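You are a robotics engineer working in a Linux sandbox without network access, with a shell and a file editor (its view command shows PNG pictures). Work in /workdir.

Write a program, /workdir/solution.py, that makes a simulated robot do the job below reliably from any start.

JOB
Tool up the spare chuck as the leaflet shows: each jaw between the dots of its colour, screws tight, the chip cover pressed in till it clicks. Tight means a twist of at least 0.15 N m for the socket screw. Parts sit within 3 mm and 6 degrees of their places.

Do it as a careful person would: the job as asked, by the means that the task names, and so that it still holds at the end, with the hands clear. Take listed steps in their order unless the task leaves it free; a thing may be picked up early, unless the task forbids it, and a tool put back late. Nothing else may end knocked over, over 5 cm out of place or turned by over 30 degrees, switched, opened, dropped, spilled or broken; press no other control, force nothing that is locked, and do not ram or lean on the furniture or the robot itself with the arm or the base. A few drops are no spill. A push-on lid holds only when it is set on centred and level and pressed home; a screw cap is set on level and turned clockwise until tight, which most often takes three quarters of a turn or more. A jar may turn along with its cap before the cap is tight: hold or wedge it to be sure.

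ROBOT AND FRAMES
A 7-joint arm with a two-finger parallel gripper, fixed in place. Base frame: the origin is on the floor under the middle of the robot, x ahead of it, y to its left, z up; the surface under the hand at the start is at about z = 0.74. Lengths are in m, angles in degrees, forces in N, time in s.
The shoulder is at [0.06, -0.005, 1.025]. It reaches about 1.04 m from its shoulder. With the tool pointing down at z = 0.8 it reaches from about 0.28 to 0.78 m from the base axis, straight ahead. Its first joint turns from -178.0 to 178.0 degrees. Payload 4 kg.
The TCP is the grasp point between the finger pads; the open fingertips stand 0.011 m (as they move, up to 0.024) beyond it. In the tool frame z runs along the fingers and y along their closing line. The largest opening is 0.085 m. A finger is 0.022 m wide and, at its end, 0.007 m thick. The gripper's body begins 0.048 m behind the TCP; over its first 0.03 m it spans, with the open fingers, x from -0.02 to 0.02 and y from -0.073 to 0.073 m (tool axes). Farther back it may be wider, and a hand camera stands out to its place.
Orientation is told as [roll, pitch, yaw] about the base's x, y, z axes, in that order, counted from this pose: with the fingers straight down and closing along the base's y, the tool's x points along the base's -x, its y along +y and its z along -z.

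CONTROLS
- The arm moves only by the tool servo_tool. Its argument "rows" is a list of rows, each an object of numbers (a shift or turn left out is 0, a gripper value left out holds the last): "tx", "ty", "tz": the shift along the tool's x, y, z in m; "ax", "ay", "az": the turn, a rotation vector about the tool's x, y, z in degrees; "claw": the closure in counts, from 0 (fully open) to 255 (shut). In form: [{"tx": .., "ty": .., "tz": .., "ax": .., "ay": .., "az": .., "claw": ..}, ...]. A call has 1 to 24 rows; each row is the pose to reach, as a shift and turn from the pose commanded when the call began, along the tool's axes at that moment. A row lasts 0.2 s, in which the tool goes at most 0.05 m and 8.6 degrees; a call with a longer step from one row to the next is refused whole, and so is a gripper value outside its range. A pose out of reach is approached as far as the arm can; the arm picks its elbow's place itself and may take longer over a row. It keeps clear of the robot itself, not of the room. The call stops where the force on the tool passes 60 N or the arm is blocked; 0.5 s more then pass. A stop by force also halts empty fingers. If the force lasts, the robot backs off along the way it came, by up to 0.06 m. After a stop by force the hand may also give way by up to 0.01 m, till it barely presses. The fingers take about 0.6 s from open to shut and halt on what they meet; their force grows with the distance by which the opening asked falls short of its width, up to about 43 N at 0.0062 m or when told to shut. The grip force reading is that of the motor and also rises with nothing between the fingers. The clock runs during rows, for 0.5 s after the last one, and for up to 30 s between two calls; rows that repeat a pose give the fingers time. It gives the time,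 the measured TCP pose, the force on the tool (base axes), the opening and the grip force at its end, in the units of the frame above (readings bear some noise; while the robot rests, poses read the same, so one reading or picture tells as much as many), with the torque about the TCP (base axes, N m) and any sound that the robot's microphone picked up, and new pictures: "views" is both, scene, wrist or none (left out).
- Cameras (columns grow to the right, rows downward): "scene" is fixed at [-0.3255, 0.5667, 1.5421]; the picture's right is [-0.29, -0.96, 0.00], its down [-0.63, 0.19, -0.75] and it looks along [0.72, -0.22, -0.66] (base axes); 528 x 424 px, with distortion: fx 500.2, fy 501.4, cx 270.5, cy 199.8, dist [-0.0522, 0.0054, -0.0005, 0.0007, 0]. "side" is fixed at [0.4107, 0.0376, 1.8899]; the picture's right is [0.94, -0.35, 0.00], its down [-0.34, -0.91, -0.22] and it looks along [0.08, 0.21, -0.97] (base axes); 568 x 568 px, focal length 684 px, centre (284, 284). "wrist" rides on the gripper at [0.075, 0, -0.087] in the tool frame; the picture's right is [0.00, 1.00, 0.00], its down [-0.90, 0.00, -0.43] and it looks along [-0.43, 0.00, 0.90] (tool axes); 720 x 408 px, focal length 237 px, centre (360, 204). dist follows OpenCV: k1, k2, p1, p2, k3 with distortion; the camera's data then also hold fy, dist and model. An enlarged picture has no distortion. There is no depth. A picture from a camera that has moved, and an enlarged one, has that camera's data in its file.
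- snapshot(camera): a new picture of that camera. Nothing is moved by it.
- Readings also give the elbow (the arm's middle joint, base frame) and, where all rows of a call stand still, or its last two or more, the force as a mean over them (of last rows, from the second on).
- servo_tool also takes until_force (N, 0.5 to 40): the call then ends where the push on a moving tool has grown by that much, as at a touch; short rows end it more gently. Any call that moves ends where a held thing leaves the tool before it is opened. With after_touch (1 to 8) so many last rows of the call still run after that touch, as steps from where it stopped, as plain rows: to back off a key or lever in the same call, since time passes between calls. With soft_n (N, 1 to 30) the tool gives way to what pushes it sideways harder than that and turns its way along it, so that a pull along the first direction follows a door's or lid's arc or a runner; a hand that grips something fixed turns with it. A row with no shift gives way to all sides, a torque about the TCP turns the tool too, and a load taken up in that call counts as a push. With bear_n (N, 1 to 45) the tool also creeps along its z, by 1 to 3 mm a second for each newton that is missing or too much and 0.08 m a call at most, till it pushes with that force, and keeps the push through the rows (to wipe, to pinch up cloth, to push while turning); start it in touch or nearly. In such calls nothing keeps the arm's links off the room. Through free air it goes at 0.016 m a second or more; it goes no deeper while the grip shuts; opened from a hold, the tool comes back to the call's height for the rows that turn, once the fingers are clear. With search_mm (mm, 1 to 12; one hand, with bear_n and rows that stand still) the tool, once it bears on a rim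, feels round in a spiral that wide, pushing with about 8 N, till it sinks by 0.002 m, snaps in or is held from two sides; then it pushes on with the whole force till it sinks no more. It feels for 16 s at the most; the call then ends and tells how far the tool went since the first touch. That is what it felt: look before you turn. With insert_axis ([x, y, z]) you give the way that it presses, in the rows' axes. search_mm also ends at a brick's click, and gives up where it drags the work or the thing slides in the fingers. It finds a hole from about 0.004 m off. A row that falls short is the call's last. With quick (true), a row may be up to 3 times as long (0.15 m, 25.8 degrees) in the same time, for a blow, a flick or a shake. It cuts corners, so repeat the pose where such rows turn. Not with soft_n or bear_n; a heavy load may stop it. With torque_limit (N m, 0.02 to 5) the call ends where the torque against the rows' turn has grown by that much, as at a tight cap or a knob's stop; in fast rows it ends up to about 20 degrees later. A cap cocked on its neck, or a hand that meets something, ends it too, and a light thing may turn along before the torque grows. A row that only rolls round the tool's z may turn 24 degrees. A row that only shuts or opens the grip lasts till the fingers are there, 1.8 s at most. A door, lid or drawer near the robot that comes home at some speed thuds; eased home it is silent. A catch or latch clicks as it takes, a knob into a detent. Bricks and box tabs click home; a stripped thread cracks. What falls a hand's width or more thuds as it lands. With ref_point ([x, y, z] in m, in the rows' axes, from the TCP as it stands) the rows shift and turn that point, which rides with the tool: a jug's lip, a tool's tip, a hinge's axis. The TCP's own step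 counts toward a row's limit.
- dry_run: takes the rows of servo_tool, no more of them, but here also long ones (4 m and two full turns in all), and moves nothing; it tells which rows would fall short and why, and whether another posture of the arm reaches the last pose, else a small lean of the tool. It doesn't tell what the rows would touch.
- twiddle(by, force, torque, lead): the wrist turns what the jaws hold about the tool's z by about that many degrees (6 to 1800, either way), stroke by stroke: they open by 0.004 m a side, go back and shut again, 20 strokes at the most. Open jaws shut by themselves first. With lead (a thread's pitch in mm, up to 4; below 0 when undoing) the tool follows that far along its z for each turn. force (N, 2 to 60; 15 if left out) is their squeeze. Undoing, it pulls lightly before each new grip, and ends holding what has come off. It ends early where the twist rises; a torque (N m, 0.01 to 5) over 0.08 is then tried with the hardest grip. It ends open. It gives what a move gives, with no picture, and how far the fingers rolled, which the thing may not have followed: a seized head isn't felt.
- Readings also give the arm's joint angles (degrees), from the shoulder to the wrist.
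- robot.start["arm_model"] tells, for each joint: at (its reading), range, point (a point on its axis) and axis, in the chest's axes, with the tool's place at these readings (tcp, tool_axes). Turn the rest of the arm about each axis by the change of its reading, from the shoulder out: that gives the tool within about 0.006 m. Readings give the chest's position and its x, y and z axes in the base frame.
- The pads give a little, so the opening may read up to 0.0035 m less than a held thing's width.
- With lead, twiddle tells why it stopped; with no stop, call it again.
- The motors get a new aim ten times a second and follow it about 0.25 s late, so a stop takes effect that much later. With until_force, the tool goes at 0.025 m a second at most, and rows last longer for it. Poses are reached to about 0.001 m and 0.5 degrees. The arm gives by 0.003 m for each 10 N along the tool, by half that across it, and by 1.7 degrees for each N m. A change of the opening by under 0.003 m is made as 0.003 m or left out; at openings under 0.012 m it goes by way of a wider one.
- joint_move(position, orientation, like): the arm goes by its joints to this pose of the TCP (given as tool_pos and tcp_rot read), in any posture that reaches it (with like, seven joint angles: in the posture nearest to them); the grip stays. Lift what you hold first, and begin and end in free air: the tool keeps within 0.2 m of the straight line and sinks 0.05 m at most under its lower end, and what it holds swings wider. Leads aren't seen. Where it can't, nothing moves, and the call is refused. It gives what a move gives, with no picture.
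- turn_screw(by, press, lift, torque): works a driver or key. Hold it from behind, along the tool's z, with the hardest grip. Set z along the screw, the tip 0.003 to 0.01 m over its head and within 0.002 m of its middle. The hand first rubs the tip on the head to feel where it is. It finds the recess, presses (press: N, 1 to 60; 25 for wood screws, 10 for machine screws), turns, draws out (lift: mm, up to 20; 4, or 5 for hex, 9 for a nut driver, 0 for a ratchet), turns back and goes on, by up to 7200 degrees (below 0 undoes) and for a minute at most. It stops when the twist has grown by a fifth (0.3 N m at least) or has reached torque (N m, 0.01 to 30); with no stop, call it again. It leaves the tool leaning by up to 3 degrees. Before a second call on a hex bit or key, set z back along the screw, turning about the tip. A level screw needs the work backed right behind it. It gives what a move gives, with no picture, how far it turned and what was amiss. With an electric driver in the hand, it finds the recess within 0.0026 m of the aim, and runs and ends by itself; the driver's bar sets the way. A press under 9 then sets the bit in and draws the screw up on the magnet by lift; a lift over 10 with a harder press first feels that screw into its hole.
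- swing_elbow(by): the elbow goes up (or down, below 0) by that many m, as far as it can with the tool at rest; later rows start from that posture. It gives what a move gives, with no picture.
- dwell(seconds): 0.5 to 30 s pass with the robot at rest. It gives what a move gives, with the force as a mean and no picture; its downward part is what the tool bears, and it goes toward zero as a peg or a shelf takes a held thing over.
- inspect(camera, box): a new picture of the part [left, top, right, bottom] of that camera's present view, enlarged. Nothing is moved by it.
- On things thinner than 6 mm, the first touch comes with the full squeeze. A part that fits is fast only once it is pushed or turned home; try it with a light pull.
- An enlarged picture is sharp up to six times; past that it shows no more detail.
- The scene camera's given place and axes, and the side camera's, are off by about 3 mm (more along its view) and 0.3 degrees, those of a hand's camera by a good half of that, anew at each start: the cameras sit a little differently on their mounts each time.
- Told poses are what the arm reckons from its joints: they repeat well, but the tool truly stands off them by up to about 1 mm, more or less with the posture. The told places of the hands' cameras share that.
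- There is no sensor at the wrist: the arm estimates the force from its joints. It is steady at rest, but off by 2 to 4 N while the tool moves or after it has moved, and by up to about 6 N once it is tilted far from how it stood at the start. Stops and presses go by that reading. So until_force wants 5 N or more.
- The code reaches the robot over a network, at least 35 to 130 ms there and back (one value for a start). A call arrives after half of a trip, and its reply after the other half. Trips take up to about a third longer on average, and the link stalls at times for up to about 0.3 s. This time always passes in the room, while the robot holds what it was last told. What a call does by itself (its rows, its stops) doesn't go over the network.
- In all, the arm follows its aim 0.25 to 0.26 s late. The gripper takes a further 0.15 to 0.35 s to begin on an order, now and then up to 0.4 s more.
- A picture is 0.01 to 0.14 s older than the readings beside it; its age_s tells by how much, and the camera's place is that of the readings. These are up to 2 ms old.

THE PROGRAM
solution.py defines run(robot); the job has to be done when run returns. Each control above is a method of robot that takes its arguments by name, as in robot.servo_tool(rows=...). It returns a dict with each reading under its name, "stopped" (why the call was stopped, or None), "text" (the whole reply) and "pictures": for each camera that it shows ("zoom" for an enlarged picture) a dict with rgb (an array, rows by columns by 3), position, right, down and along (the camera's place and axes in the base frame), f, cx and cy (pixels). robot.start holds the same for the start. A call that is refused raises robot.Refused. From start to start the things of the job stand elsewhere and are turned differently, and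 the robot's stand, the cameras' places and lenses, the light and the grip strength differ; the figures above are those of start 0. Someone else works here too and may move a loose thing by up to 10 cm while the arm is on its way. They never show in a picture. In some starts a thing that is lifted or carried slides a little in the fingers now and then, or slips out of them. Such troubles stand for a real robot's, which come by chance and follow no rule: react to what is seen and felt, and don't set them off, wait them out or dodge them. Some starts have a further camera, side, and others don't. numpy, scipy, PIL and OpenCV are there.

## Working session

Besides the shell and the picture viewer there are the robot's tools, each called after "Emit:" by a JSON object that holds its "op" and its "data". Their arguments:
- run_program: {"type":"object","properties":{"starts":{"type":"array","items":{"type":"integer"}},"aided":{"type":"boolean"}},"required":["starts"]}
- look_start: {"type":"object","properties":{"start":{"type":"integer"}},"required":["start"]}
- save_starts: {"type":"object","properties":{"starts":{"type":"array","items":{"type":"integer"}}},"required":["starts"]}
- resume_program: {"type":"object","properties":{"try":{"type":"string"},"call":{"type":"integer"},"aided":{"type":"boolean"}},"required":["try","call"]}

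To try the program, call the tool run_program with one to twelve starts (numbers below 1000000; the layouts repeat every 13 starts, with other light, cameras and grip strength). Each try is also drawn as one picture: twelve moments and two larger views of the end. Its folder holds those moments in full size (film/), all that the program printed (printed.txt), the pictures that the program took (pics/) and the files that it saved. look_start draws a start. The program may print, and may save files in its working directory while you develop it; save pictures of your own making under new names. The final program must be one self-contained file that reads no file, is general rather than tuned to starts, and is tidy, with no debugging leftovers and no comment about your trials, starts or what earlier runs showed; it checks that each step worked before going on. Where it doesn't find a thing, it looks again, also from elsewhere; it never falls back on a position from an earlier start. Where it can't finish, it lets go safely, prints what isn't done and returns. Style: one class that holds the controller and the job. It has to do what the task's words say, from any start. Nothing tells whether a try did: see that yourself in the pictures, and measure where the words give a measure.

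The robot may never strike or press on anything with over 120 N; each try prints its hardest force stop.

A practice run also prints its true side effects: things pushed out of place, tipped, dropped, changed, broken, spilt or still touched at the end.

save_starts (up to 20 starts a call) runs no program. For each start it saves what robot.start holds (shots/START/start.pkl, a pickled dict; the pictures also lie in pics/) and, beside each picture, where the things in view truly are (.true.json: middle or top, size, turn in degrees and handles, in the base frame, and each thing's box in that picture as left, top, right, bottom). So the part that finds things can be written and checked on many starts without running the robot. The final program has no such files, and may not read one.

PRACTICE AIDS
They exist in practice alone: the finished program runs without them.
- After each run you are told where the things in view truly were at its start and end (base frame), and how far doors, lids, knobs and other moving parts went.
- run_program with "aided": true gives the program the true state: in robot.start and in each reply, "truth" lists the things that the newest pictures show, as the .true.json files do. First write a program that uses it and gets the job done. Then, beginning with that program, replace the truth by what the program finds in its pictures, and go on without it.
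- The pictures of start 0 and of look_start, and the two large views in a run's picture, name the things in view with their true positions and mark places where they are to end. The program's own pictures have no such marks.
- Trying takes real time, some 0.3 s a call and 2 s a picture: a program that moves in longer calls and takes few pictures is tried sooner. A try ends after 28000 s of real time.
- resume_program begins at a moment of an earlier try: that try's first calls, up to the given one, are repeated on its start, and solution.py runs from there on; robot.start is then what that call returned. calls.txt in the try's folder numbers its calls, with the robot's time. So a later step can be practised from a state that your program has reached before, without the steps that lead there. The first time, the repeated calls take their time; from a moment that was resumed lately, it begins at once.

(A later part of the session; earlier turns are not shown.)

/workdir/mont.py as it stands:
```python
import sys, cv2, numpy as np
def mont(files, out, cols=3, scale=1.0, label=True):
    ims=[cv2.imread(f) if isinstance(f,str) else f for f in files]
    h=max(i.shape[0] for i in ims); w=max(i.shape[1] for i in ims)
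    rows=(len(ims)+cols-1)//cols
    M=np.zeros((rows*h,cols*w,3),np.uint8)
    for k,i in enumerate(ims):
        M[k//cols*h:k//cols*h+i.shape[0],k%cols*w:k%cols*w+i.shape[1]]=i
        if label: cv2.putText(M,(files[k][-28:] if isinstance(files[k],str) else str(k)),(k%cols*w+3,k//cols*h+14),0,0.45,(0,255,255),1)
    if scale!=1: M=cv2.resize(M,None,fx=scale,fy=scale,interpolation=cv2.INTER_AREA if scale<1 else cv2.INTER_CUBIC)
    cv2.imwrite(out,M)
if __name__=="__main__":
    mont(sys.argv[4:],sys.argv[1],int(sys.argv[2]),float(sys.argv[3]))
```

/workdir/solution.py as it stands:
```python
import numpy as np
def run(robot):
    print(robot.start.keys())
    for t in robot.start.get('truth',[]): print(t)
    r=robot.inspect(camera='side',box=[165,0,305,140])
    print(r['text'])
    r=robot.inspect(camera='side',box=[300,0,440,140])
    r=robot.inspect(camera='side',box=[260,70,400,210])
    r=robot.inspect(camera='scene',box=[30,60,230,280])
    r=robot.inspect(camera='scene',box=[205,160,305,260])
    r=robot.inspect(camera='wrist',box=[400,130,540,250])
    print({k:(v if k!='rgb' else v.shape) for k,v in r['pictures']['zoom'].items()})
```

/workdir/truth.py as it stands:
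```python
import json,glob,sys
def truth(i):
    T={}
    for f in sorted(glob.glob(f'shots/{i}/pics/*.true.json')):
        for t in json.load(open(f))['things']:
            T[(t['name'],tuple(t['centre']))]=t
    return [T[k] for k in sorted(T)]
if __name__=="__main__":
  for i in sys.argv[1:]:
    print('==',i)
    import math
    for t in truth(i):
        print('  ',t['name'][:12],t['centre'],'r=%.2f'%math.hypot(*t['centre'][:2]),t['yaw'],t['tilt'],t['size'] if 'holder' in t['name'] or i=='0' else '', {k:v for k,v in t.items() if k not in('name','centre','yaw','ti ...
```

View /tmp/a.png

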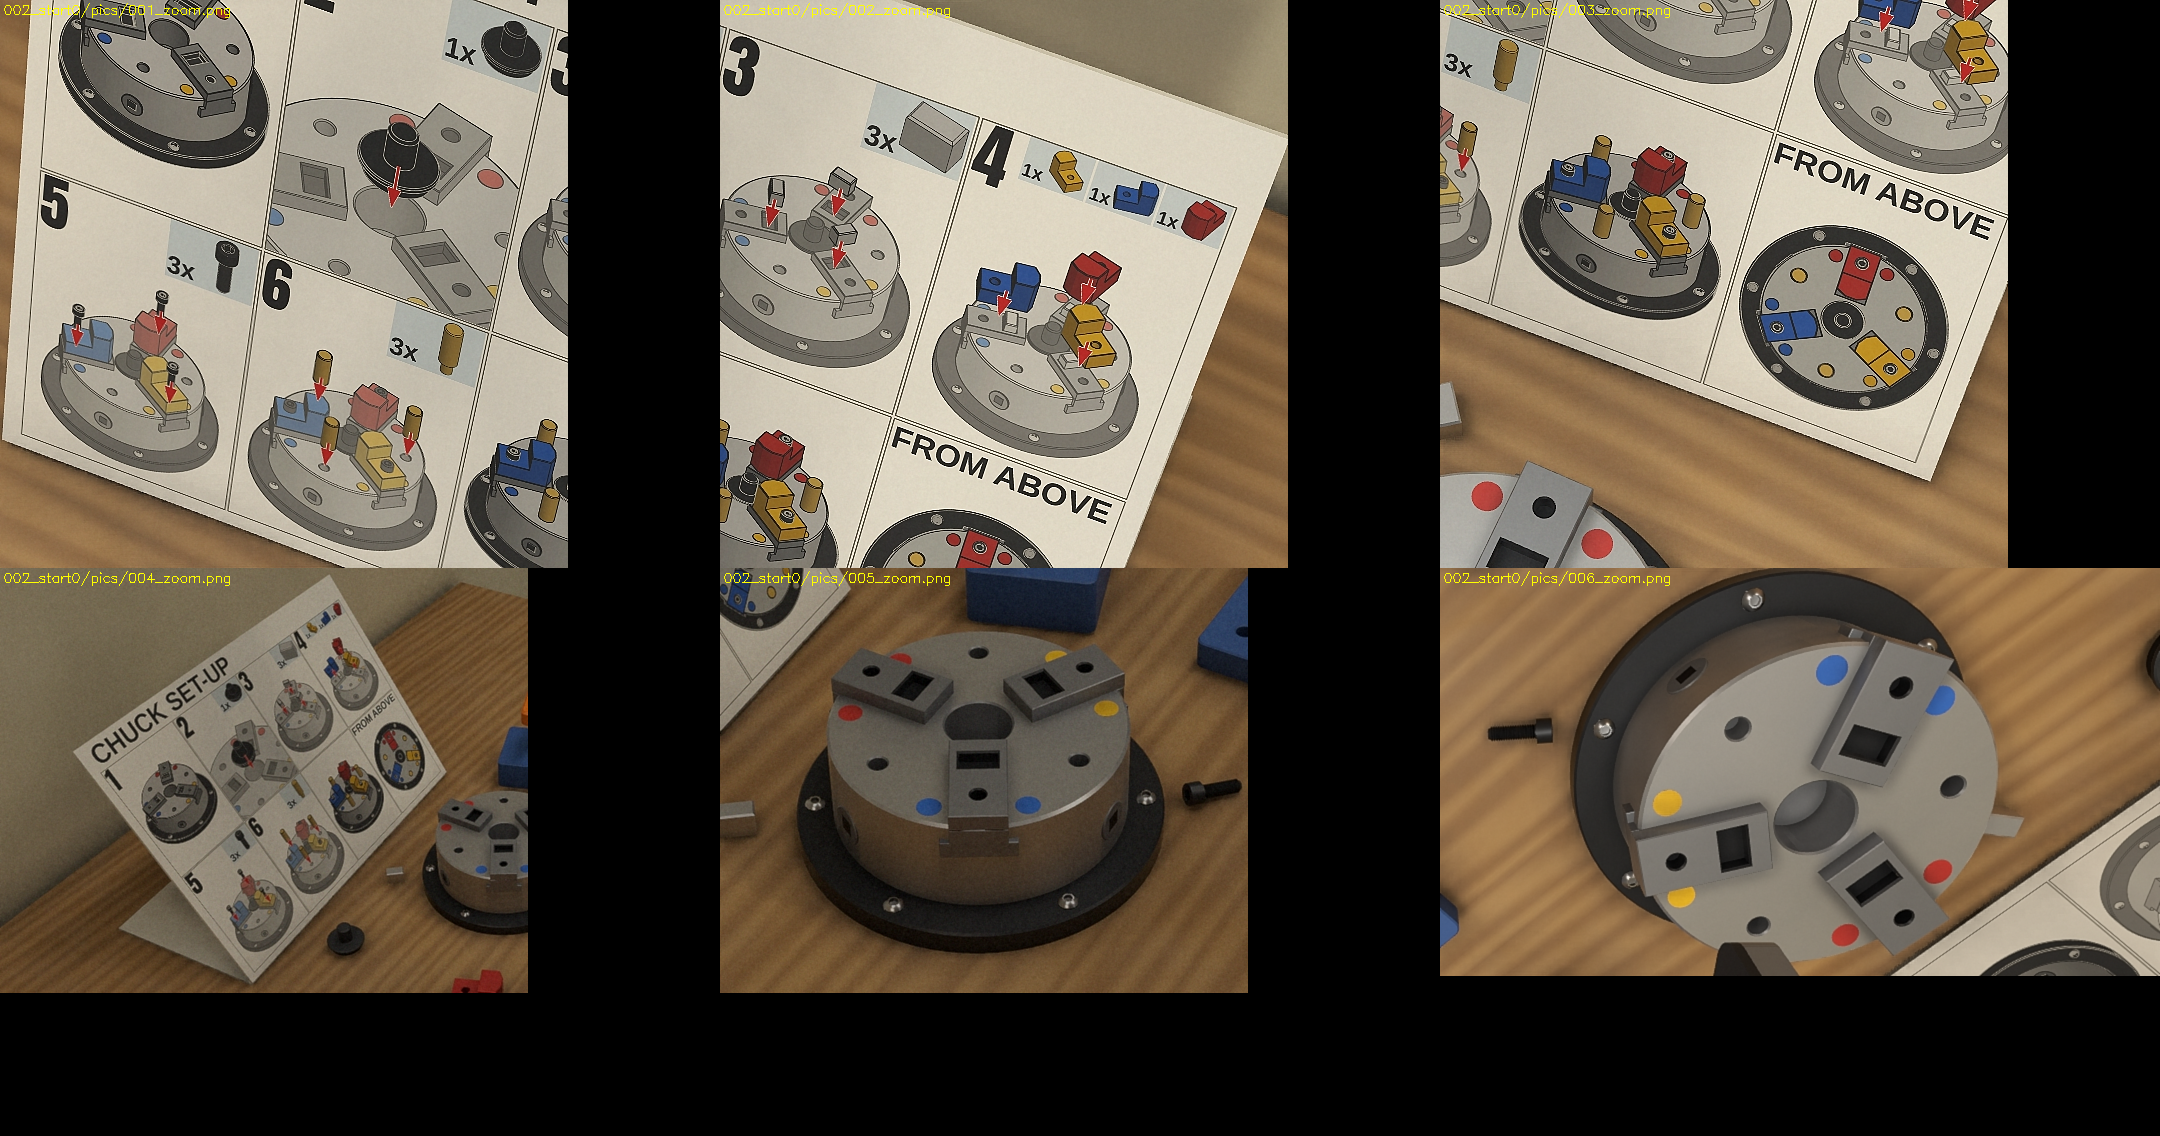

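```bash
cd /workdir; cat > base.py <<'E'
import numpy as np, cv2, pickle
from scipy.spatial.transform import Rotation as Rot
R0=np.diag([-1.,1,-1])
CAM=np.array([0.075,0,-0.087])
def rz(a): return Rot.from_euler('z',a,degrees=True).as_matrix()
def ry(a): return Rot.from_euler('y',a,degrees=True).as_matrix()
def rx(a): return Rot.from_euler('x',a,degrees=True).as_matrix()
def down(yaw,pitch=0): return rz(yaw)@ry(pitch)@R0
def proj(c,P):
    d=np.atleast_2d(P)-c['position']
    z=d@c['along']
    return np.stack([c['cx']+c['f']*(d@c['right'])/z,c['cy']+c['f']*(d@c['down'])/z],-1)
class B:
    def __init__(s,robot):
        s.robot=robot; s.log=[]; s.take(robot.start); s.cp,s.cR=s.p.copy(),s.R.copy()
        s.w=robot.start['pictures'].get('wrist')
    def take(s,r):
        s.r=r
        if 'tool_pos' in r:
            s.p=np.array(r['tool_pos']); s.R=Rot.from_euler('xyz',r['tcp_rot'],degrees=True).as_matrix()@R0
        return r
    def show(s,tag=''):
        r=s.r; print(tag,'t',r['time'],r['tool_pos'],r['tcp_rot'],'F',r['wrist_force'],'T',r['ft_torque'],'o',r['opening'],r['grip_force'],r['stopped'])
    def move(s,p,R=None,claw=None,step=.045,**kw):
        R=s.R if R is None else R
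        p=np.array(p,float)
        while True:
            d=s.R.T@(p-s.p); w=Rot.from_matrix(s.R.T@R).as_rotvec(degrees=True)
            n=int(max(1,np.ceil(np.linalg.norm(d)/step),np.ceil(np.linalg.norm(w)/8)))
            rows=[dict(zip(('tx','ty','tz','ax','ay','az'),map(float,np.r_[d,w]*(k+1)/n))) for k in range(min(n,24))]
            if claw is not None:
                for r in rows: r['claw']=claw
            s.take(s.robot.servo_tool(rows=rows,**kw))
            if n<=24 or s.r['stopped']: return s.r
    def grip(s,c):
        return s.take(s.robot.servo_tool(rows=[{'claw':c}]))
    def cam(s):
        a=np.radians(25.6)
        return dict(position=s.p+s.R@CAM,right=s.R@[0,1,0],down=s.R@[-np.cos(a),0,-np.sin(a)],along=s.R@[-np.sin(a),0,np.cos(a)],f=237.,cx=360.,cy=204.)
    def zoom(s,P,rad,tag=''):
        c=s.cam(); u,v=proj(c,P)[0]; h=max(34,237*rad/((P-c['position'])@c['along'])); w=h*720/408
        u=np.clip(u,w,720-w); v=np.clip(v,h,408-h)
        r=s.robot.inspect(camera='wrist',box=[int(u-w),int(v-h),int(u+w),int(v+h)])
        s.log.append(dict(tag=tag,pic=r['pictures']['zoom'],p=s.p,R=s.R,truth=r.get('truth')))
        return r['pictures']['zoom']
    def save(s): pickle.dump(s.log,open('log.pkl','wb'))
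E
cat base.py > solution.py; cat >> solution.py <<'E'
def run(robot):
    import os; print(os.getcwd(), os.path.exists('/workdir/base.py'))
    b=B(robot)
    C=np.array([0.52,0.36,0.81])
    for yaw in (35,-40,110,180):
        R=down(yaw)
        p=C+[0,0,.2]-R@CAM+R@[.03,0,0]
        b.move(p,R); b.show('chuck'); print(b.r['joint angles'])
        b.zoom(C,.09,'chuck')
    r=robot.snapshot(camera='wrist')
    print(r['text'])
    robot.inspect(camera='scene',box=[170,20,370,200])
    b.move(b.p+[0,0,.05],down(90))
    for tag,P,yaw,h,rad in [('jaw',[.32,.439,.758],67,.16,.04),('jaw',[.32,.439,.758],157,.16,.04),('cover',[.443,.562,.755],90,.16,.03),('key',[.259,.334,.748],80,.14,.02),
        ('screw',[.395,.216,.745],0,.14,.02),('post',[.51,.042,.765],0,.15,.03),('holder',[.611,.115,.75],0,.2,.09),('hex',[.698,.268,.803],20,.2,.07)]:
        R=down(yaw);P=np.array(P)
        for off in (0,.11):
            p=P+[0,0,h]-R@CAM+R@[off,0,0]
            b.move([*b.p[:2],.93]); b.move([*p[:2],.93],R); b.move(p,R); b.show(tag)
            b.zoom(P,rad,tag)
    b.save()
E
```

```text
(no output)
```

Emit:
{"op": "run_program", "data": {"starts": [0]}}

```text
start 0: the program ran to its end; ended at 69 s after 75 calls; force stops 0; side effects: none; picture: runs/003_start0/film.png
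truly, at the start (base frame, m): jaw key middle [0.259, 0.334, 0.748], turned 35.0 degrees; top jaw middle [0.32, 0.439, 0.758], turned 67.0 degrees; stop post middle [0.772, 0.071, 0.765], turned -73.0 degrees; jaw key middle [0.532, 0.49, 0.748], turned 172.0 degrees; top jaw middle [0.337, 0.628, 0.758], turned 34.0 degrees; stop post middle [0.51, 0.042, 0.765], turned 150.0 degrees; jaw key middle [0.319, 0.309, 0.748], turned 139.0 degrees; top jaw middle [0.288, 0.73, 0.758], turned 172.0 degrees; stop post middle [0.622, -0.013, 0.765], turned -53.0 degrees; socket screw middle [0.395, 0.216, 0.745], turned 88.0 degrees; socket screw middle [0.484, 0.232, 0.745], turned -83.0 degrees; socket screw middle [0.626, 0.057, 0.762], turned -45.0 degrees; chip cover middle [0.443, 0.562, 0.755], turned -66.0 degrees; t-handle hex key middle [0.698, 0.268, 0.803], turned -26.0 degrees; chuck parts holder middle [0.611, 0.115, 0.75], turned -45.0 degrees; hex key holder middle [0.698, 0.268, 0.76], turned -26.0 degrees
truly, at the end (base frame, m): jaw key middle [0.259, 0.334, 0.748], turned 35.0 degrees; top jaw middle [0.32, 0.439, 0.758], turned 67.0 degrees; stop post middle [0.772, 0.071, 0.765], turned -73.0 degrees; jaw key middle [0.532, 0.49, 0.748], turned 172.0 degrees; top jaw middle [0.337, 0.628, 0.758], turned 34.0 degrees; stop post middle [0.51, 0.042, 0.765], turned 150.0 degrees; jaw key middle [0.319, 0.309, 0.748], turned 139.0 degrees; top jaw middle [0.288, 0.73, 0.758], turned 172.0 degrees; stop post middle [0.622, -0.013, 0.765], turned -53.0 degrees; socket screw middle [0.395, 0.216, 0.745], turned 88.0 degrees; socket screw middle [0.484, 0.232, 0.745], turned -83.0 degrees; socket screw middle [0.626, 0.057, 0.762], turned -45.0 degrees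; chip cover middle [0.443, 0.562, 0.755], turned -66.0 degrees; t-handle hex key middle [0.698, 0.268, 0.803], turned -26.0 degrees; hex key holder middle [0.698, 0.268, 0.76], turned -26.0 degrees; chuck parts holder middle [0.611, 0.115, 0.75], turned -45.0 degrees
/workdir/runs/003_start0 True
chuck t 2.0 [0.5575, 0.3865, 0.9226] [-0.3, 0.2, 35.0] F [0.8, 1.5, 0.8] T [-0.13, 0.01, 0.05] o 0.0851 0.3 None
[25.0, 54.6, -36.1, 50.3, 29.2, 82.4, 162.7]
chuck t 4.6 [0.5535, 0.3308, 0.924] [0.5, 0.1, -40.2] F [0.5, 0.7, 1.1] T [-0.19, 0.26, 0.11] o 0.0851 0.0 None
[23.6, 46.0, -21.7, 62.9, 15.9, 73.4, 96.2]
chuck t 8.8 [0.5174, 0.3836, 0.9222] [0.6, 0.0, 73.1] F [0.7, 1.0, 1.0] T [-0.05, 0.11, 0.01] o 0.0851 0.0 None
[14.7, 75.5, -101.0, 60.1, 81.9, 106.5, 175.6]
chuck t 9.8 [0.5163, 0.3836, 0.9223] [0.4, -0.1, 73.9] F [0.3, 1.0, 0.5] T [-0.11, 0.14, 0.14] o 0.0851 0.2 None
[16.6, 81.2, -113.4, 60.9, 93.2, 114.5, 175.2]
taken
jaw t 14.5 [0.349, 0.5081, 0.8304] [0.2, -0.2, 67.2] F [2.4, -0.2, 0.3] T [0.01, 0.24, 0.22] o 0.0851 0.0 None
jaw t 18.2 [0.3063, 0.4063, 0.8311] [-0.1, 0.2, 67.0] F [1.1, 0.6, 0.6] T [0.1, 0.06, 0.13] o 0.0851 0.1 None
jaw t 22.6 [0.2731, 0.4408, 0.9284] [0.0, 0.4, 117.2] F [1.6, 0.2, -0.2] T [0.1, 0.24, 0.06] o 0.0851 0.1 None
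jaw t 25.0 [0.2731, 0.4398, 0.9282] [0.0, 0.4, 117.7] F [1.8, 0.8, 0.8] T [0.12, 0.33, 0.08] o 0.0851 0.0 None
cover t 27.4 [0.2833, 0.4521, 0.9261] [0.0, 0.2, 114.7] F [-0.5, 0.8, 0.6] T [-0.13, -0.23, 0.21] o 0.0851 0.1 None
cover t 29.9 [0.3068, 0.4606, 0.9193] [-0.3, -0.1, 109.8] F [0.5, 1.0, -0.7] T [-0.15, -0.08, 0.03] o 0.0851 0.0 None
key t 33.3 [0.2718, 0.4082, 0.801] [0.3, 0.3, 79.8] F [0.1, 0.3, 0.8] T [-0.03, 0.01, 0.1] o 0.0851 0.1 None
key t 37.0 [0.2521, 0.2986, 0.8013] [0.0, 0.4, 80.1] F [0.4, -1.3, -0.2] T [0.25, 0.1, 0.22] o 0.0851 0.0 None
screw t 42.1 [0.4697, 0.2172, 0.7972] [0.0, 0.3, -0.2] F [1.5, 1.1, -0.4] T [-0.13, 0.4, 0.1] o 0.0851 0.0 None
screw t 45.7 [0.3589, 0.2171, 0.7979] [-0.2, 0.5, 0.1] F [0.6, 0.2, 0.5] T [-0.11, 0.05, 0.19] o 0.0851 0.0 None
post t 50.0 [0.5848, 0.0425, 0.8287] [-0.5, -0.5, 0.2] F [0.8, 1.3, 0.3] T [-0.04, 0.12, -0.01] o 0.0851 0.0 None
post t 53.7 [0.474, 0.0423, 0.8271] [0.1, 0.5, 0.2] F [0.8, -0.2, 0.8] T [0.1, 0.05, 0.07] o 0.0851 0.1 None
holder t 57.8 [0.6863, 0.1155, 0.8632] [0.0, 0.1, -0.2] F [1.6, -0.3, 0.8] T [0.11, 0.19, 0.16] o 0.0851 0.1 None
holder t 61.5 [0.5763, 0.1155, 0.8624] [0.0, 0.3, 0.0] F [0.2, 0.3, -0.2] T [0.0, -0.06, 0.17] o 0.0851 0.1 None
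hex t 65.8 [0.7182, 0.2482, 0.9289] [0.0, 0.0, 14.7] F [0.9, -0.4, 0.9] T [0.17, 0.16, 0.06] o 0.0851 0.0 None
hex t 68.8 [0.6646, 0.2565, 0.9156] [-0.2, 0.4, 20.1] F [1.0, 0.8, -1.1] T [0.05, 0.0, 0.05] o 0.0851 0.1 None
```

```bash
cd /workdir; cd runs/003_start0; ls pics/*.png | tr '\n' ' '; cd ../..; f=(runs/003_start0/pics/*zoom.png); python3 mont.py /tmp/a.png 3 0.9 ${f[0]} ${f[1]} ${f[2]} ${f[4]} ${f[5]} ${f[6]} ${f[11]} ${f[12]} ${f[13]} ${f[14]} ${f[15]} ${f[16]} ${f[17]} ${f[18]} ${f[20]}
```

```text
pics/000_scene.png pics/000_side.png pics/000_wrist.png pics/002_zoom.png pics/004_zoom.png pics/007_zoom.png pics/009_zoom.png pics/010_wrist.png pics/011_zoom.png pics/017_zoom.png pics/021_zoom.png pics/026_zoom.png pics/031_zoom.png pics/035_zoom.png pics/039_zoom.png pics/044_zoom.png pics/049_zoom.png pics/054_zoom.png pics/058_zoom.png pics/063_zoom.png pics/068_zoom.png pics/073_zoom.png pics/077_zoom.png pics/082_zoom.png pics/086_zoom.png 
```

View /tmp/a.png

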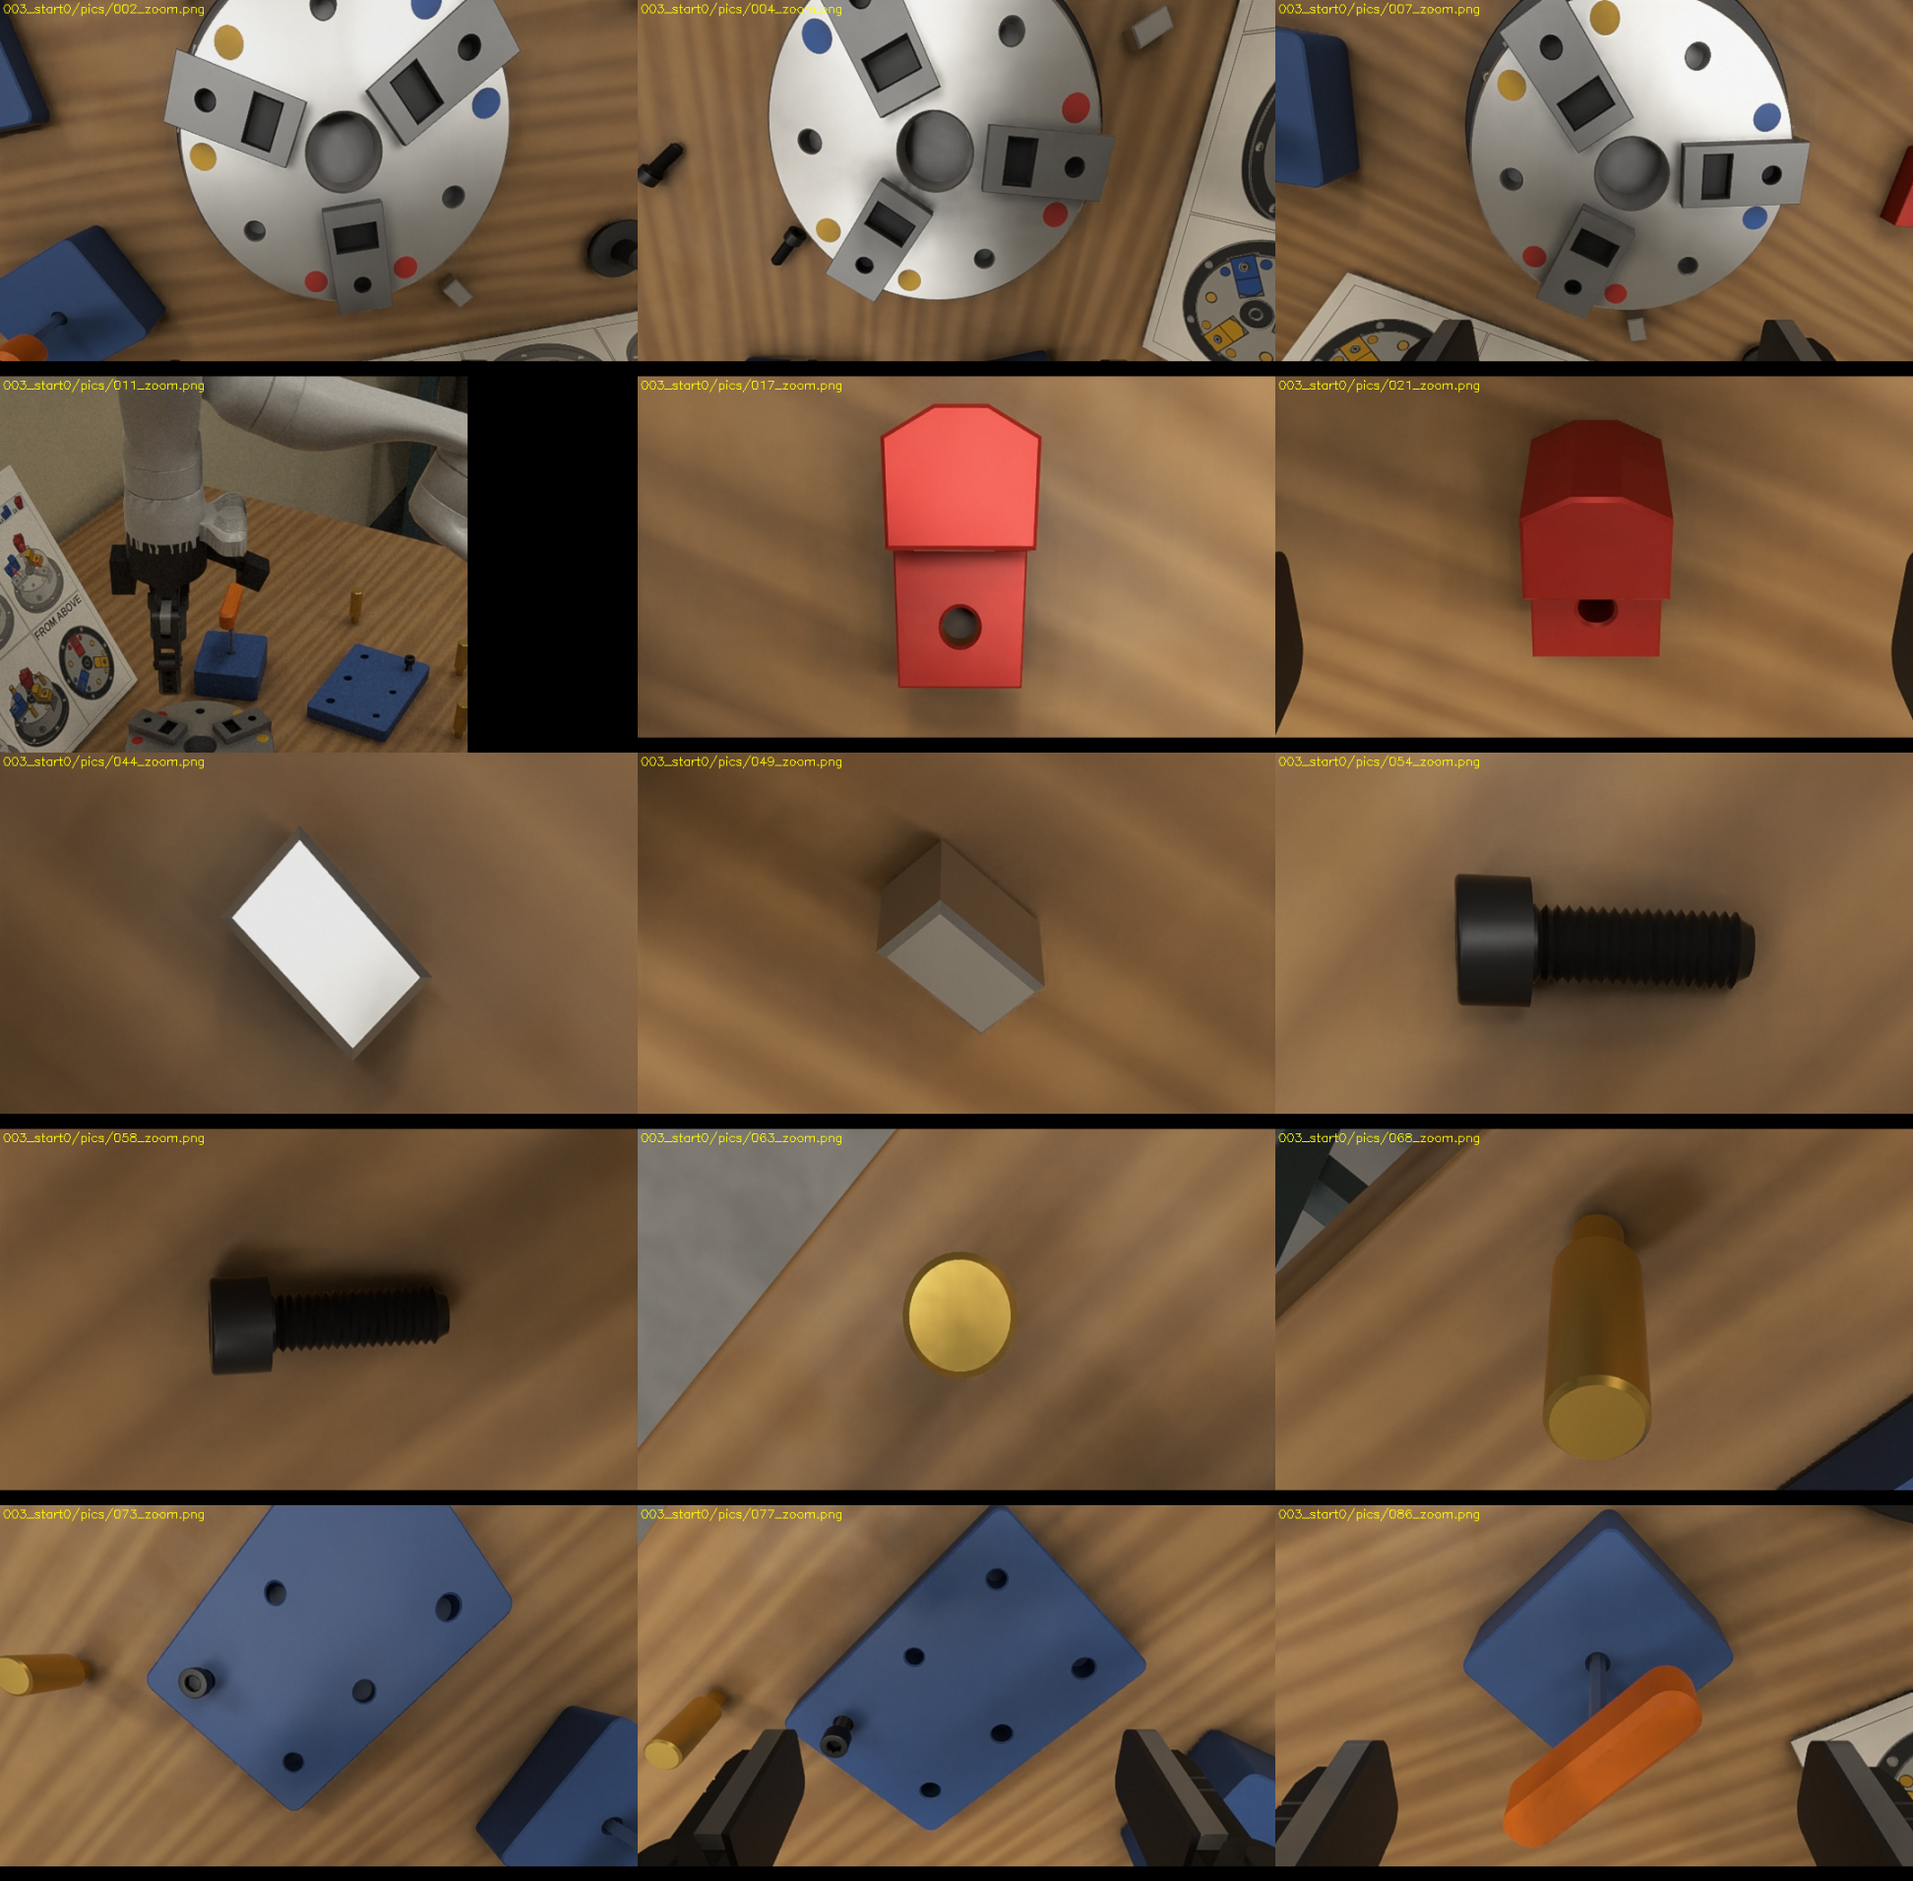

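```bash
cd /workdir; cat > meas.py <<'E'
from base import *
from scipy.optimize import least_squares
def ortho(c,z,ctr,half,res,yaw=0):
    n=int(2*half/res); g=(np.arange(n)-(n-1)/2)*res
    X,Y=np.meshgrid(g,-g); P=np.stack([X,Y,0*X],-1).reshape(-1,3)@rz(yaw).T+[ctr[0],ctr[1],z]
    uv=proj(c,P).reshape(n,n,2).astype(np.float32)-0.5
    return cv2.remap(c['rgb'],uv[...,0],uv[...,1],cv2.INTER_CUBIC)
def ray(c,uv):
    d=c['along']+(uv[0]-c['cx'])/c['f']*c['right']+(uv[1]-c['cy'])/c['f']*c['down']; return d/np.linalg.norm(d)
def onz(c,uv,z):
    d=ray(c,uv); return c['position']+d*(z-c['position'][2])/d[2]
def tri(obs):
    A=np.zeros((3,3));b=np.zeros(3)
    for c,uv in obs:
        d=ray(c,uv);M=np.eye(3)-np.outer(d,d);A+=M;b+=M@c['position']
    P=np.linalg.solve(A,b); return P,[np.round(proj(c,P)[0]-uv,1) for c,uv in obs]
E
python3 - <<'E'
from meas import *
L=pickle.load(open('runs/003_start0/log.pkl','rb'))
for l in L[:4]:
    c=l['pic']; print(np.round(l['R'].T@(c['position']-l['p']),4),np.round(l['R'].T@c['along'],4),np.round(l['R'].T@c['right'],4),c['f'],c['cx'],c['cy'])
# dots
s=1936/1944*0.9
def pt(k,x,y): return (L[k]['pic'],np.array([(x-645.3*k)/s,y/s]))
for nm,o in dict(red1=[(410,270),(1089,108),(1553,259)],red2=[(320,285),(1068,217),(1635,297)],yel=[(205,159),(920,284),(1530,86)],scr_y=[(207,101),(875,268),(1570,48)],scr_r=[(367,288),(1087,169),(1592,290)],post=[(258,233),(996,261),(1529,181)],post2=[(459,199),(1023,31),(1708,269)]).items():
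    print(nm,tri([pt(k,*o[k]) for k in range(3)]))
ims=[ortho(l['pic'],0.80,[.527,.36],.1,.0003) for l in L[:3]]
from mont import mont
mont([i[...,::-1] for i in ims],'/tmp/a.png',3)
E
```

```text
[ 0.0751 -0.0006 -0.0864] [-4.311e-01  5.000e-04  9.023e-01] [1.200e-03 9.999e-01 1.000e-04] 437.4 360.0 339.7
[ 0.0743  0.0005 -0.0871] [-0.4316  0.0013  0.9021] [ 1.3e-03  1.0e+00 -7.0e-04] 440.8 360.9 338.9
[ 0.075  -0.0009 -0.0871] [-0.4303 -0.0011  0.9027] [-3.0e-04  1.0e+00  1.1e-03] 458.6 385.2 291.1
[ 0.0753 -0.001  -0.087 ] [-0.4313 -0.0021  0.9022] [-4.0e-04  1.0e+00  2.2e-03] 458.6 385.2 291.1
red1 (array([0.52768341, 0.39029772, 0.87455129]), [array([-33.8,   7.8]), array([-40.3,  68.4]), array([71.1, 55.1])])
red2 (array([0.52719232, 0.37478224, 0.90305451]), [array([35.1, -2.5]), array([-46.4,   1.9]), array([-39.6,  21.8])])
yel (array([0.54322269, 0.30648357, 0.81223385]), [array([-1.1, -0.1]), array([-0.8, -1.6]), array([-1.3,  1.1])])
scr_y (array([0.51988834, 0.29816569, 0.82119214]), [array([-0.7,  0.4]), array([-1.1, -1.4]), array([-1.2,  0.7])])
scr_r (array([0.54898405, 0.40703781, 0.8213928 ]), [array([-0.7,  0.4]), array([-0.9, -1.6]), array([-0.8,  0.5])])
post (array([0.56049352, 0.34576691, 0.81028945]), [array([-1.,  1.]), array([-0.6, -1.1]), array([0.1, 0.2])])
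post2 (array([0.48759227, 0.41809589, 0.81177957]), [array([-0.4, -0. ]), array([-0.6, -1.2]), array([-0.7,  0.3])])
```

Emit:
{"op": "save_starts", "data": {"starts": [13,14,19,20,26,1000,54321,999999]}}

```text
shots/13: start.pkl, pics/000_scene.true.json, pics/000_wrist.true.json, pics/000_side.true.json
shots/14: start.pkl, pics/000_scene.true.json, pics/000_wrist.true.json, pics/000_side.true.json
shots/19: start.pkl, pics/000_scene.true.json, pics/000_wrist.true.json, pics/000_side.true.json
shots/20: start.pkl, pics/000_scene.true.json, pics/000_wrist.true.json, pics/000_side.true.json
shots/26: start.pkl, pics/000_scene.true.json, pics/000_wrist.true.json, pics/000_side.true.json
shots/1000: start.pkl, pics/000_scene.true.json, pics/000_wrist.true.json, pics/000_side.true.json
shots/54321: start.pkl, pics/000_scene.true.json, pics/000_wrist.true.json, pics/000_side.true.json
shots/999999: start.pkl, pics/000_scene.true.json, pics/000_wrist.true.json, pics/000_side.true.json
```

```bash
cd /workdir; python3 - <<'E'
from truth import truth
import math,pickle,numpy as np
for i in list(range(13))+[13,14,19,20,26,1000,54321,999999]:
    T=truth(i); s=pickle.load(open(f'shots/{i}/start.pkl','rb'))
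    sh=np.array(s['arm_model']['point'][0])+s['chest position']
    far=[(t['name'][:5],round(math.hypot(t['centre'][0]-sh[0],t['centre'][1]-sh[1]),2)) for t in T if not .3<math.hypot(t['centre'][0]-sh[0],t['centre'][1]-sh[1])<.69]
    print(i,i%13,sh.round(3),s['joint angles'],list(s['pictures']),far,[t['centre'] for t in T if t['name']=='chip cover'])
E
```

```text
0 0 [0.06  0.    0.896] [0.4, 17.0, -35.6, 88.7, 10.0, 77.5, 143.1] ['scene', 'wrist', 'side'] [('hex k', 0.69), ('stop ', 0.72), ('t-han', 0.69), ('top j', 0.76)] [[0.443, 0.562, 0.755]]
1 1 [0.06  0.    0.896] [-43.4, 14.0, 2.4, 81.1, -0.6, 85.0, -134.2] ['scene', 'wrist', 'side'] [] [[0.607, -0.116, 0.755]]
2 2 [0.06  0.    0.896] [98.5, 9.7, -0.2, 90.4, 0.0, 79.8, 81.4] ['scene', 'wrist', 'side'] [('chip ', 0.7)] [[0.302, 0.656, 0.755]]
3 3 [ 0.06  -0.     0.896] [72.6, 18.5, -5.2, 81.4, 1.7, 80.1, 102.1] ['scene', 'wrist', 'side'] [] [[0.436, 0.528, 0.755]]
4 4 [0.06  0.    0.896] [-0.7, 25.7, -40.4, 81.2, 16.6, 79.1, 140.0] ['scene', 'wrist', 'side'] [('jaw k', 0.28)] [[0.586, 0.029, 0.755]]
5 5 [ 0.06  -0.     0.896] [22.6, 27.2, -16.0, 76.3, 7.4, 77.5, 141.5] ['scene', 'wrist', 'side'] [('hex k', 0.75), ('jaw k', 0.76), ('stop ', 0.71), ('t-han', 0.75), ('top j', 0.7)] [[0.39, 0.419, 0.755]]
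6 6 [0.06  0.    0.896] [5.4, 14.5, 32.9, 92.2, -8.0, 75.8, -151.6] ['scene', 'wrist', 'side'] [('jaw k', 0.28), ('leafl', 0.73), ('stop ', 0.82), ('t-han', 0.73)] [[0.555, -0.064, 0.755]]
7 7 [ 0.06  -0.     0.896] [71.2, 17.4, -1.0, 80.5, 0.3, 82.1, 107.8] ['scene', 'wrist', 'side'] [('stop ', 0.83)] [[0.56, 0.439, 0.755]]
8 8 [0.06  0.    0.896] [-9.6, 13.4, 30.8, 79.0, -6.8, 89.4, -140.3] ['scene', 'wrist', 'side'] [('jaw k', 0.75), ('socke', 0.72)] [[0.624, 0.078, 0.755]]
9 9 [ 0.06  -0.     0.896] [-46.7, 32.3, -85.2, 78.6, 32.3, 97.0, 146.7] ['scene', 'wrist', 'side'] [('t-han', 0.72), ('top j', 0.7)] [[0.372, 0.468, 0.755]]
10 10 [0.06  0.    0.896] [33.0, 25.9, -7.2, 69.9, 3.2, 84.4, 140.2] ['scene', 'wrist', 'side'] [('socke', 0.72)] [[0.511, 0.408, 0.755]]
11 11 [0.06  0.    0.897] [90.3, 19.4, 5.5, 78.3, -1.9, 82.3, 95.1] ['scene', 'wrist', 'side'] [('chip ', 0.73), ('jaw k', 0.7)] [[0.519, 0.562, 0.755]]
12 12 [0.06  0.    0.896] [-34.1, 25.8, -64.1, 92.5, 23.7, 76.7, 146.7] ['scene', 'wrist', 'side'] [('socke', 0.7), ('stop ', 0.82), ('t-han', 0.81)] [[0.526, 0.274, 0.755]]
13 0 [0.06  0.    0.896] [-32.4, 23.3, -67.2, 78.2, 21.3, 92.3, 147.8] ['scene', 'wrist', 'side'] [('stop ', 0.72), ('t-han', 0.69), ('top j', 0.76)] [[0.443, 0.562, 0.755]]
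14 1 [ 0.06  -0.     0.896] [-1.9, 12.2, 21.4, 82.6, -4.4, 86.0, -157.0] ['scene', 'wrist', 'side'] [] [[0.607, -0.116, 0.755]]
19 6 [ 0.06  -0.     0.896] [29.3, 13.7, -9.2, 77.4, 2.2, 89.2, 141.6] ['scene', 'wrist', 'side'] [('jaw k', 0.28), ('stop ', 0.82)] [[0.555, -0.064, 0.755]]
20 7 [0.06  0.    0.896] [78.7, 16.0, 1.0, 76.1, -0.3, 87.9, 102.3] ['scene', 'wrist', 'side'] [('stop ', 0.83)] [[0.56, 0.439, 0.755]]
26 0 [ 0.06  -0.     0.896] [79.0, 16.2, -3.0, 83.5, 0.9, 80.4, 98.0] ['scene', 'wrist', 'side'] [('stop ', 0.72), ('top j', 0.76)] [[0.443, 0.562, 0.755]]
1000 12 [0.06  0.    0.896] [16.4, 25.4, -25.4, 80.8, 10.9, 76.2, 137.8] ['scene', 'wrist', 'side'] [('leafl', 0.85), ('socke', 0.7), ('stop ', 0.82)] [[0.526, 0.274, 0.755]]
54321 7 [ 0.06  -0.     0.896] [80.8, 18.3, 3.2, 78.8, -1.0, 82.8, 102.3] ['scene', 'wrist', 'side'] [('stop ', 0.83)] [[0.56, 0.439, 0.755]]
999999 0 [0.06  0.    0.896] [82.7, 7.2, -0.2, 91.0, 0.0, 81.9, 97.0] ['scene', 'wrist', 'side'] [('stop ', 0.72), ('top j', 0.76)] [[0.443, 0.562, 0.755]]
```

```bash
cd /workdir; cat >> base.py <<'E'
class Arm:
    def __init__(s,st):
        m=st['arm_model']; C=np.array(st['chest axes']).T; o=np.array(st['chest position'])
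        s.at=np.array(m['at']); s.lim=np.array(m['range']); s.pt=np.array(m['point'])@C.T+o
        s.ax=np.array(m['axis'])@C.T; s.ax/=np.linalg.norm(s.ax,axis=1)[:,None]
        s.tcp=C@m['tcp']+o; s.R=Rot.from_matrix(C@np.array(m['tool_axes']).T).as_matrix()
    def fk(s,q):
        q=np.atleast_2d(q); n=len(q); R=np.tile(np.eye(3),(n,1,1)); t=np.zeros((n,3)); P=[];A=[]
        for j in range(7):
            P.append(R@s.pt[j]+t); A.append(R@s.ax[j])
            R=R@Rot.from_rotvec(np.radians(q[:,j]-s.at[j])[:,None]*s.ax[j]).as_matrix(); t=P[-1]-R@s.pt[j]
        return R@s.tcp+t,R@s.R,np.stack(P,1),np.stack(A,1)
    def ik(s,p,R):
        p=np.atleast_2d(p); R=R.reshape(-1,3,3); w=p-R[:,:,2]*.31-s.pt[0]
        q=np.tile([0,35.,0,75,0,70,0],(len(p),1)); q[:,0]=np.degrees(np.arctan2(w[:,1],w[:,0]))
        for it in range(40):
            fp,fR,P,A=s.fk(q)
            e=np.c_[p-fp,.3*Rot.from_matrix(R@fR.transpose(0,2,1)).as_rotvec(),-.02*np.radians(q[:,2])]
            if it==0:
                M=fR.transpose(0,2,1)@R; q[:,6]-=np.degrees(np.arctan2(M[:,1,0]-M[:,0,1],M[:,0,0]+M[:,1,1])); continue
            J=np.concatenate([np.cross(A,fp[:,None]-P),.3*A,np.zeros((len(p),7,1))],2).transpose(0,2,1); J[:,6,2]=.02
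            d=np.linalg.solve(J.transpose(0,2,1)@J+1e-4*np.eye(7),J.transpose(0,2,1)@e[...,None])[...,0]
            q+=np.degrees(d*np.minimum(1,.3/np.maximum(np.abs(d).max(1,keepdims=True),1e-9)))
            q[:,6]=(q[:,6]+180)%360-180; q[:,3]=np.maximum(q[:,3],8)
        return q,np.linalg.norm(e[:,:6],axis=1)
def jmove(b,p,R):
    q,e=Arm(b.robot.start).ik(np.array(p),R)
    t=b.r['time']
    b.take(b.robot.joint_move(position=[float(v) for v in p],orientation=Rot.from_matrix(R@R0.T).as_euler('xyz',degrees=True).tolist(),like=np.clip(q[0],-174,174).tolist()))
    if b.verbose: print('jm',q[0].round(),e.round(4),b.r['joint angles'],round(b.r['time']-t,1),((b.p-p)*1000).round(1),Rot.from_matrix(b.R@R.T).as_rotvec(degrees=True).round(2))
B.jmove=jmove; B.verbose=True
def settle(b,t=.5): b.take(b.robot.dwell(seconds=t))
B.settle=settle
E
cat base.py > solution.py; cat >> solution.py <<'E'
def run(robot):
    b=B(robot)
    C=np.array([0.51,0.36,0.815])
    def look(P,yaw,h,off,rads,tag,pitch=0):
        R=down(yaw,pitch); P=np.array(P); p=P+[0,0,h]-R@CAM+down(yaw)@[off,0,0]
        if b.p[2]<.9: b.move([*b.p[:2],.91])
        b.jmove([*p[:2],max(.91,p[2])],R); b.verbose=len(b.log)<5
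        if p[2]<.91: b.move(p,R)
        p0=b.p.copy(); b.settle(1); 
        if b.verbose: print(((b.p-p0)*1000).round(1))
        for r in rads: b.zoom(P,r,tag)
    for yaw in (0,-60,-120,-180,-240,-290):
        look(C,yaw,.2,.06,[.085],'chuck')
    for yaw in (0,-120,-240):
        look(C,yaw,.15,.06,[],'chuck')
        for a in (50,170,290):
            b.zoom(C+rz(a)@[.05,0,0],.03,'detail')
    look(C,-30,.14,.16,[.06],'chuckside')
    for tag,P,yaws,h,rad in [('jaw',[.32,.439,.758],(-23,-113,-203),.16,.035),('cover',[.443,.562,.755],(0,90),.17,.028),('key',[.259,.334,.748],(0,-90),.14,.02),
        ('screw',[.395,.216,.745],(-90,-270),.14,.02),('post',[.622,-.013,.765],(-90,-30),.15,.03),('holder',[.611,.115,.76],(-45,-135,-225),.2,.09),('scr',[.626,.057,.765],(-45,),.15,.02)]:
        for yaw in yaws: look(P,yaw,h,.11 if tag!='holder' else .06,[rad],tag)
    sc=robot.start['pictures']['scene']
    P=np.array([.3,.33,1.0]); R=np.stack([-sc['along'],sc['right'],sc['down']],1)
    R=Rot.from_matrix(R).as_matrix() if np.linalg.det(R)>0 else np.stack([-sc['along'],-sc['right'],sc['down']],1)
    az=np.degrees(np.arctan2(*(P-sc['position'])[1::-1]))
    b.move([*b.p[:2],.95])
    P=np.array([.25,.36,1.2])
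    for yaw,claws in ((az,(0,130,215)),(az-90,(0,))):
        b.jmove(P,down(yaw))
        for c in claws:
            b.grip(c); b.settle(); b.show(str(c))
            u,v=proj(sc,P+[0,0,.05])[0]
            r=robot.inspect(camera='scene',box=[int(u-110),int(max(0,v-90)),int(u+110),int(max(0,v-90)+176)])
            b.log.append(dict(tag='hand',pic=r['pictures']['zoom'],p=b.p,R=b.R,o=b.r['opening']))
            r=robot.inspect(camera='wrist',box=[240,200,480,336])
            b.log.append(dict(tag='fing',pic=r['pictures']['zoom'],p=b.p,R=b.R,o=b.r['opening']))
    for c in (0,20,50,100,150,180,200,220,230,255):
        b.grip(c); print(c,b.r['opening'],b.r['grip_force'],b.r['time'])
    b.save()
E
```

```text
(no output)
```

Emit:
{"op": "run_program", "data": {"starts": [0]}}

```text
start 0: the program ran to its end; ended at 275 s after 147 calls; force stops 0; side effects: none; picture: runs/005_start0/film.png
truly, at the start (base frame, m): jaw key middle [0.259, 0.334, 0.748], turned 35.0 degrees; top jaw middle [0.32, 0.439, 0.758], turned 67.0 degrees; stop post middle [0.772, 0.071, 0.765], turned -73.0 degrees; jaw key middle [0.532, 0.49, 0.748], turned 172.0 degrees; top jaw middle [0.337, 0.628, 0.758], turned 34.0 degrees; stop post middle [0.51, 0.042, 0.765], turned 150.0 degrees; jaw key middle [0.319, 0.309, 0.748], turned 139.0 degrees; top jaw middle [0.288, 0.73, 0.758], turned 172.0 degrees; stop post middle [0.622, -0.013, 0.765], turned -53.0 degrees; socket screw middle [0.395, 0.216, 0.745], turned 88.0 degrees; socket screw middle [0.484, 0.232, 0.745], turned -83.0 degrees; socket screw middle [0.626, 0.057, 0.762], turned -45.0 degrees; chip cover middle [0.443, 0.562, 0.755], turned -66.0 degrees; t-handle hex key middle [0.698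, 0.268, 0.803], turned -26.0 degrees; chuck parts holder middle [0.611, 0.115, 0.75], turned -45.0 degrees; hex key holder middle [0.698, 0.268, 0.76], turned -26.0 degrees
truly, at the end (base frame, m): jaw key middle [0.259, 0.334, 0.748], turned 35.0 degrees; top jaw middle [0.32, 0.439, 0.758], turned 67.0 degrees; stop post middle [0.772, 0.071, 0.765], turned -73.0 degrees; jaw key middle [0.532, 0.49, 0.748], turned 172.0 degrees; top jaw middle [0.337, 0.628, 0.758], turned 34.0 degrees; stop post middle [0.51, 0.042, 0.765], turned 150.0 degrees; jaw key middle [0.319, 0.309, 0.748], turned 139.0 degrees; top jaw middle [0.288, 0.73, 0.758], turned 172.0 degrees; stop post middle [0.622, -0.013, 0.765], turned -53.0 degrees; socket screw middle [0.395, 0.216, 0.745], turned 88.0 degrees; socket screw middle [0.484, 0.232, 0.745], turned -83.0 degrees; socket screw middle [0.626, 0.057, 0.762], turned -45.0 degrees; chip cover middle [0.443, 0.562, 0.755], turned -66.0 degrees
jm [ 38.  43.  -0.  64.  -0.  73. 142.] [0.] [36.5, 43.6, -2.3, 63.7, 1.5, 73.1, 141.3] 2.4 [ 0.2  0.4 -0.2] [-0.1  0.3 -0.1]
[-0.1 -0.3  0.1]
jm [37. 41. -0. 68. -0. 71. 83.] [0.] [37.2, 41.4, 0.3, 67.8, -0.2, 71.0, 83.2] 3.8 [-0.1 -0.   0.1] [-0.1   0.17  0.1 ]
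[ 0.1  0.  -0.2]
jm [38. 40. -0. 71. -0. 69. 22.] [0.] [38.0, 39.7, 0.1, 71.0, -0.2, 69.3, 22.2] 3.9 [-0.1  0.5 -0.5] [ 0.05  0.09 -0.  ]
[ 0.1 -0.1 -0.1]
jm [ 39.  40.  -0.  71.  -0.  70. -39.] [0.] [39.7, 40.0, 0.5, 70.3, -0.4, 69.8, -38.9] 3.9 [0.2 0.3 0.3] [-0.   0.1  0.2]
[ 0.1 -0.1  0. ]
jm [  40.   42.    0.   67.   -0.   71. -100.] [0.] [40.7, 41.8, 1.6, 66.9, -1.2, 71.2, -99.1] 3.8 [ 0.4  0.2 -0.1] [ 0.14 -0.04  0.1 ]
[ 0.  -0.1  0.1]
jm [  39.   43.    0.   64.   -0.   73. -149.] [0.] [40.4, 43.4, 2.1, 63.8, -1.4, 72.8, -148.6] 3.4 [-0.   0.4 -0.1] [-0.13 -0.06 -0.2 ]
0 t 250.2 [0.25, 0.36, 1.1994] [0.0, 0.0, -20.8] F [2.1, 0.0, 0.7] T [0.17, 0.11, 0.01] o 0.0851 0.1 None
130 t 253.3 [0.25, 0.36, 1.1994] [0.0, 0.0, -20.8] F [2.1, -0.1, 0.7] T [0.2, 0.12, -0.02] o 0.0416 0.1 None
215 t 255.7 [0.25, 0.36, 1.1994] [0.0, 0.0, -20.8] F [2.1, 0.1, 0.8] T [0.15, 0.11, 0.0] o 0.0136 0.1 None
0 t 263.7 [0.2498, 0.3604, 1.1998] [0.1, -0.1, -110.8] F [1.2, 0.0, -0.2] T [0.32, 0.07, 0.27] o 0.0851 0.1 None
0 0.0851 0.1 264.6
20 0.0784 0.1 265.8
50 0.0683 0.1 266.9
100 0.0525 0.2 268.1
150 0.0353 0.1 269.2
180 0.0252 0.0 270.4
200 0.0185 0.1 271.6
220 0.0112 0.1 272.5
230 0.0077 0.1 273.8
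255 0.0 34.9 274.9
```

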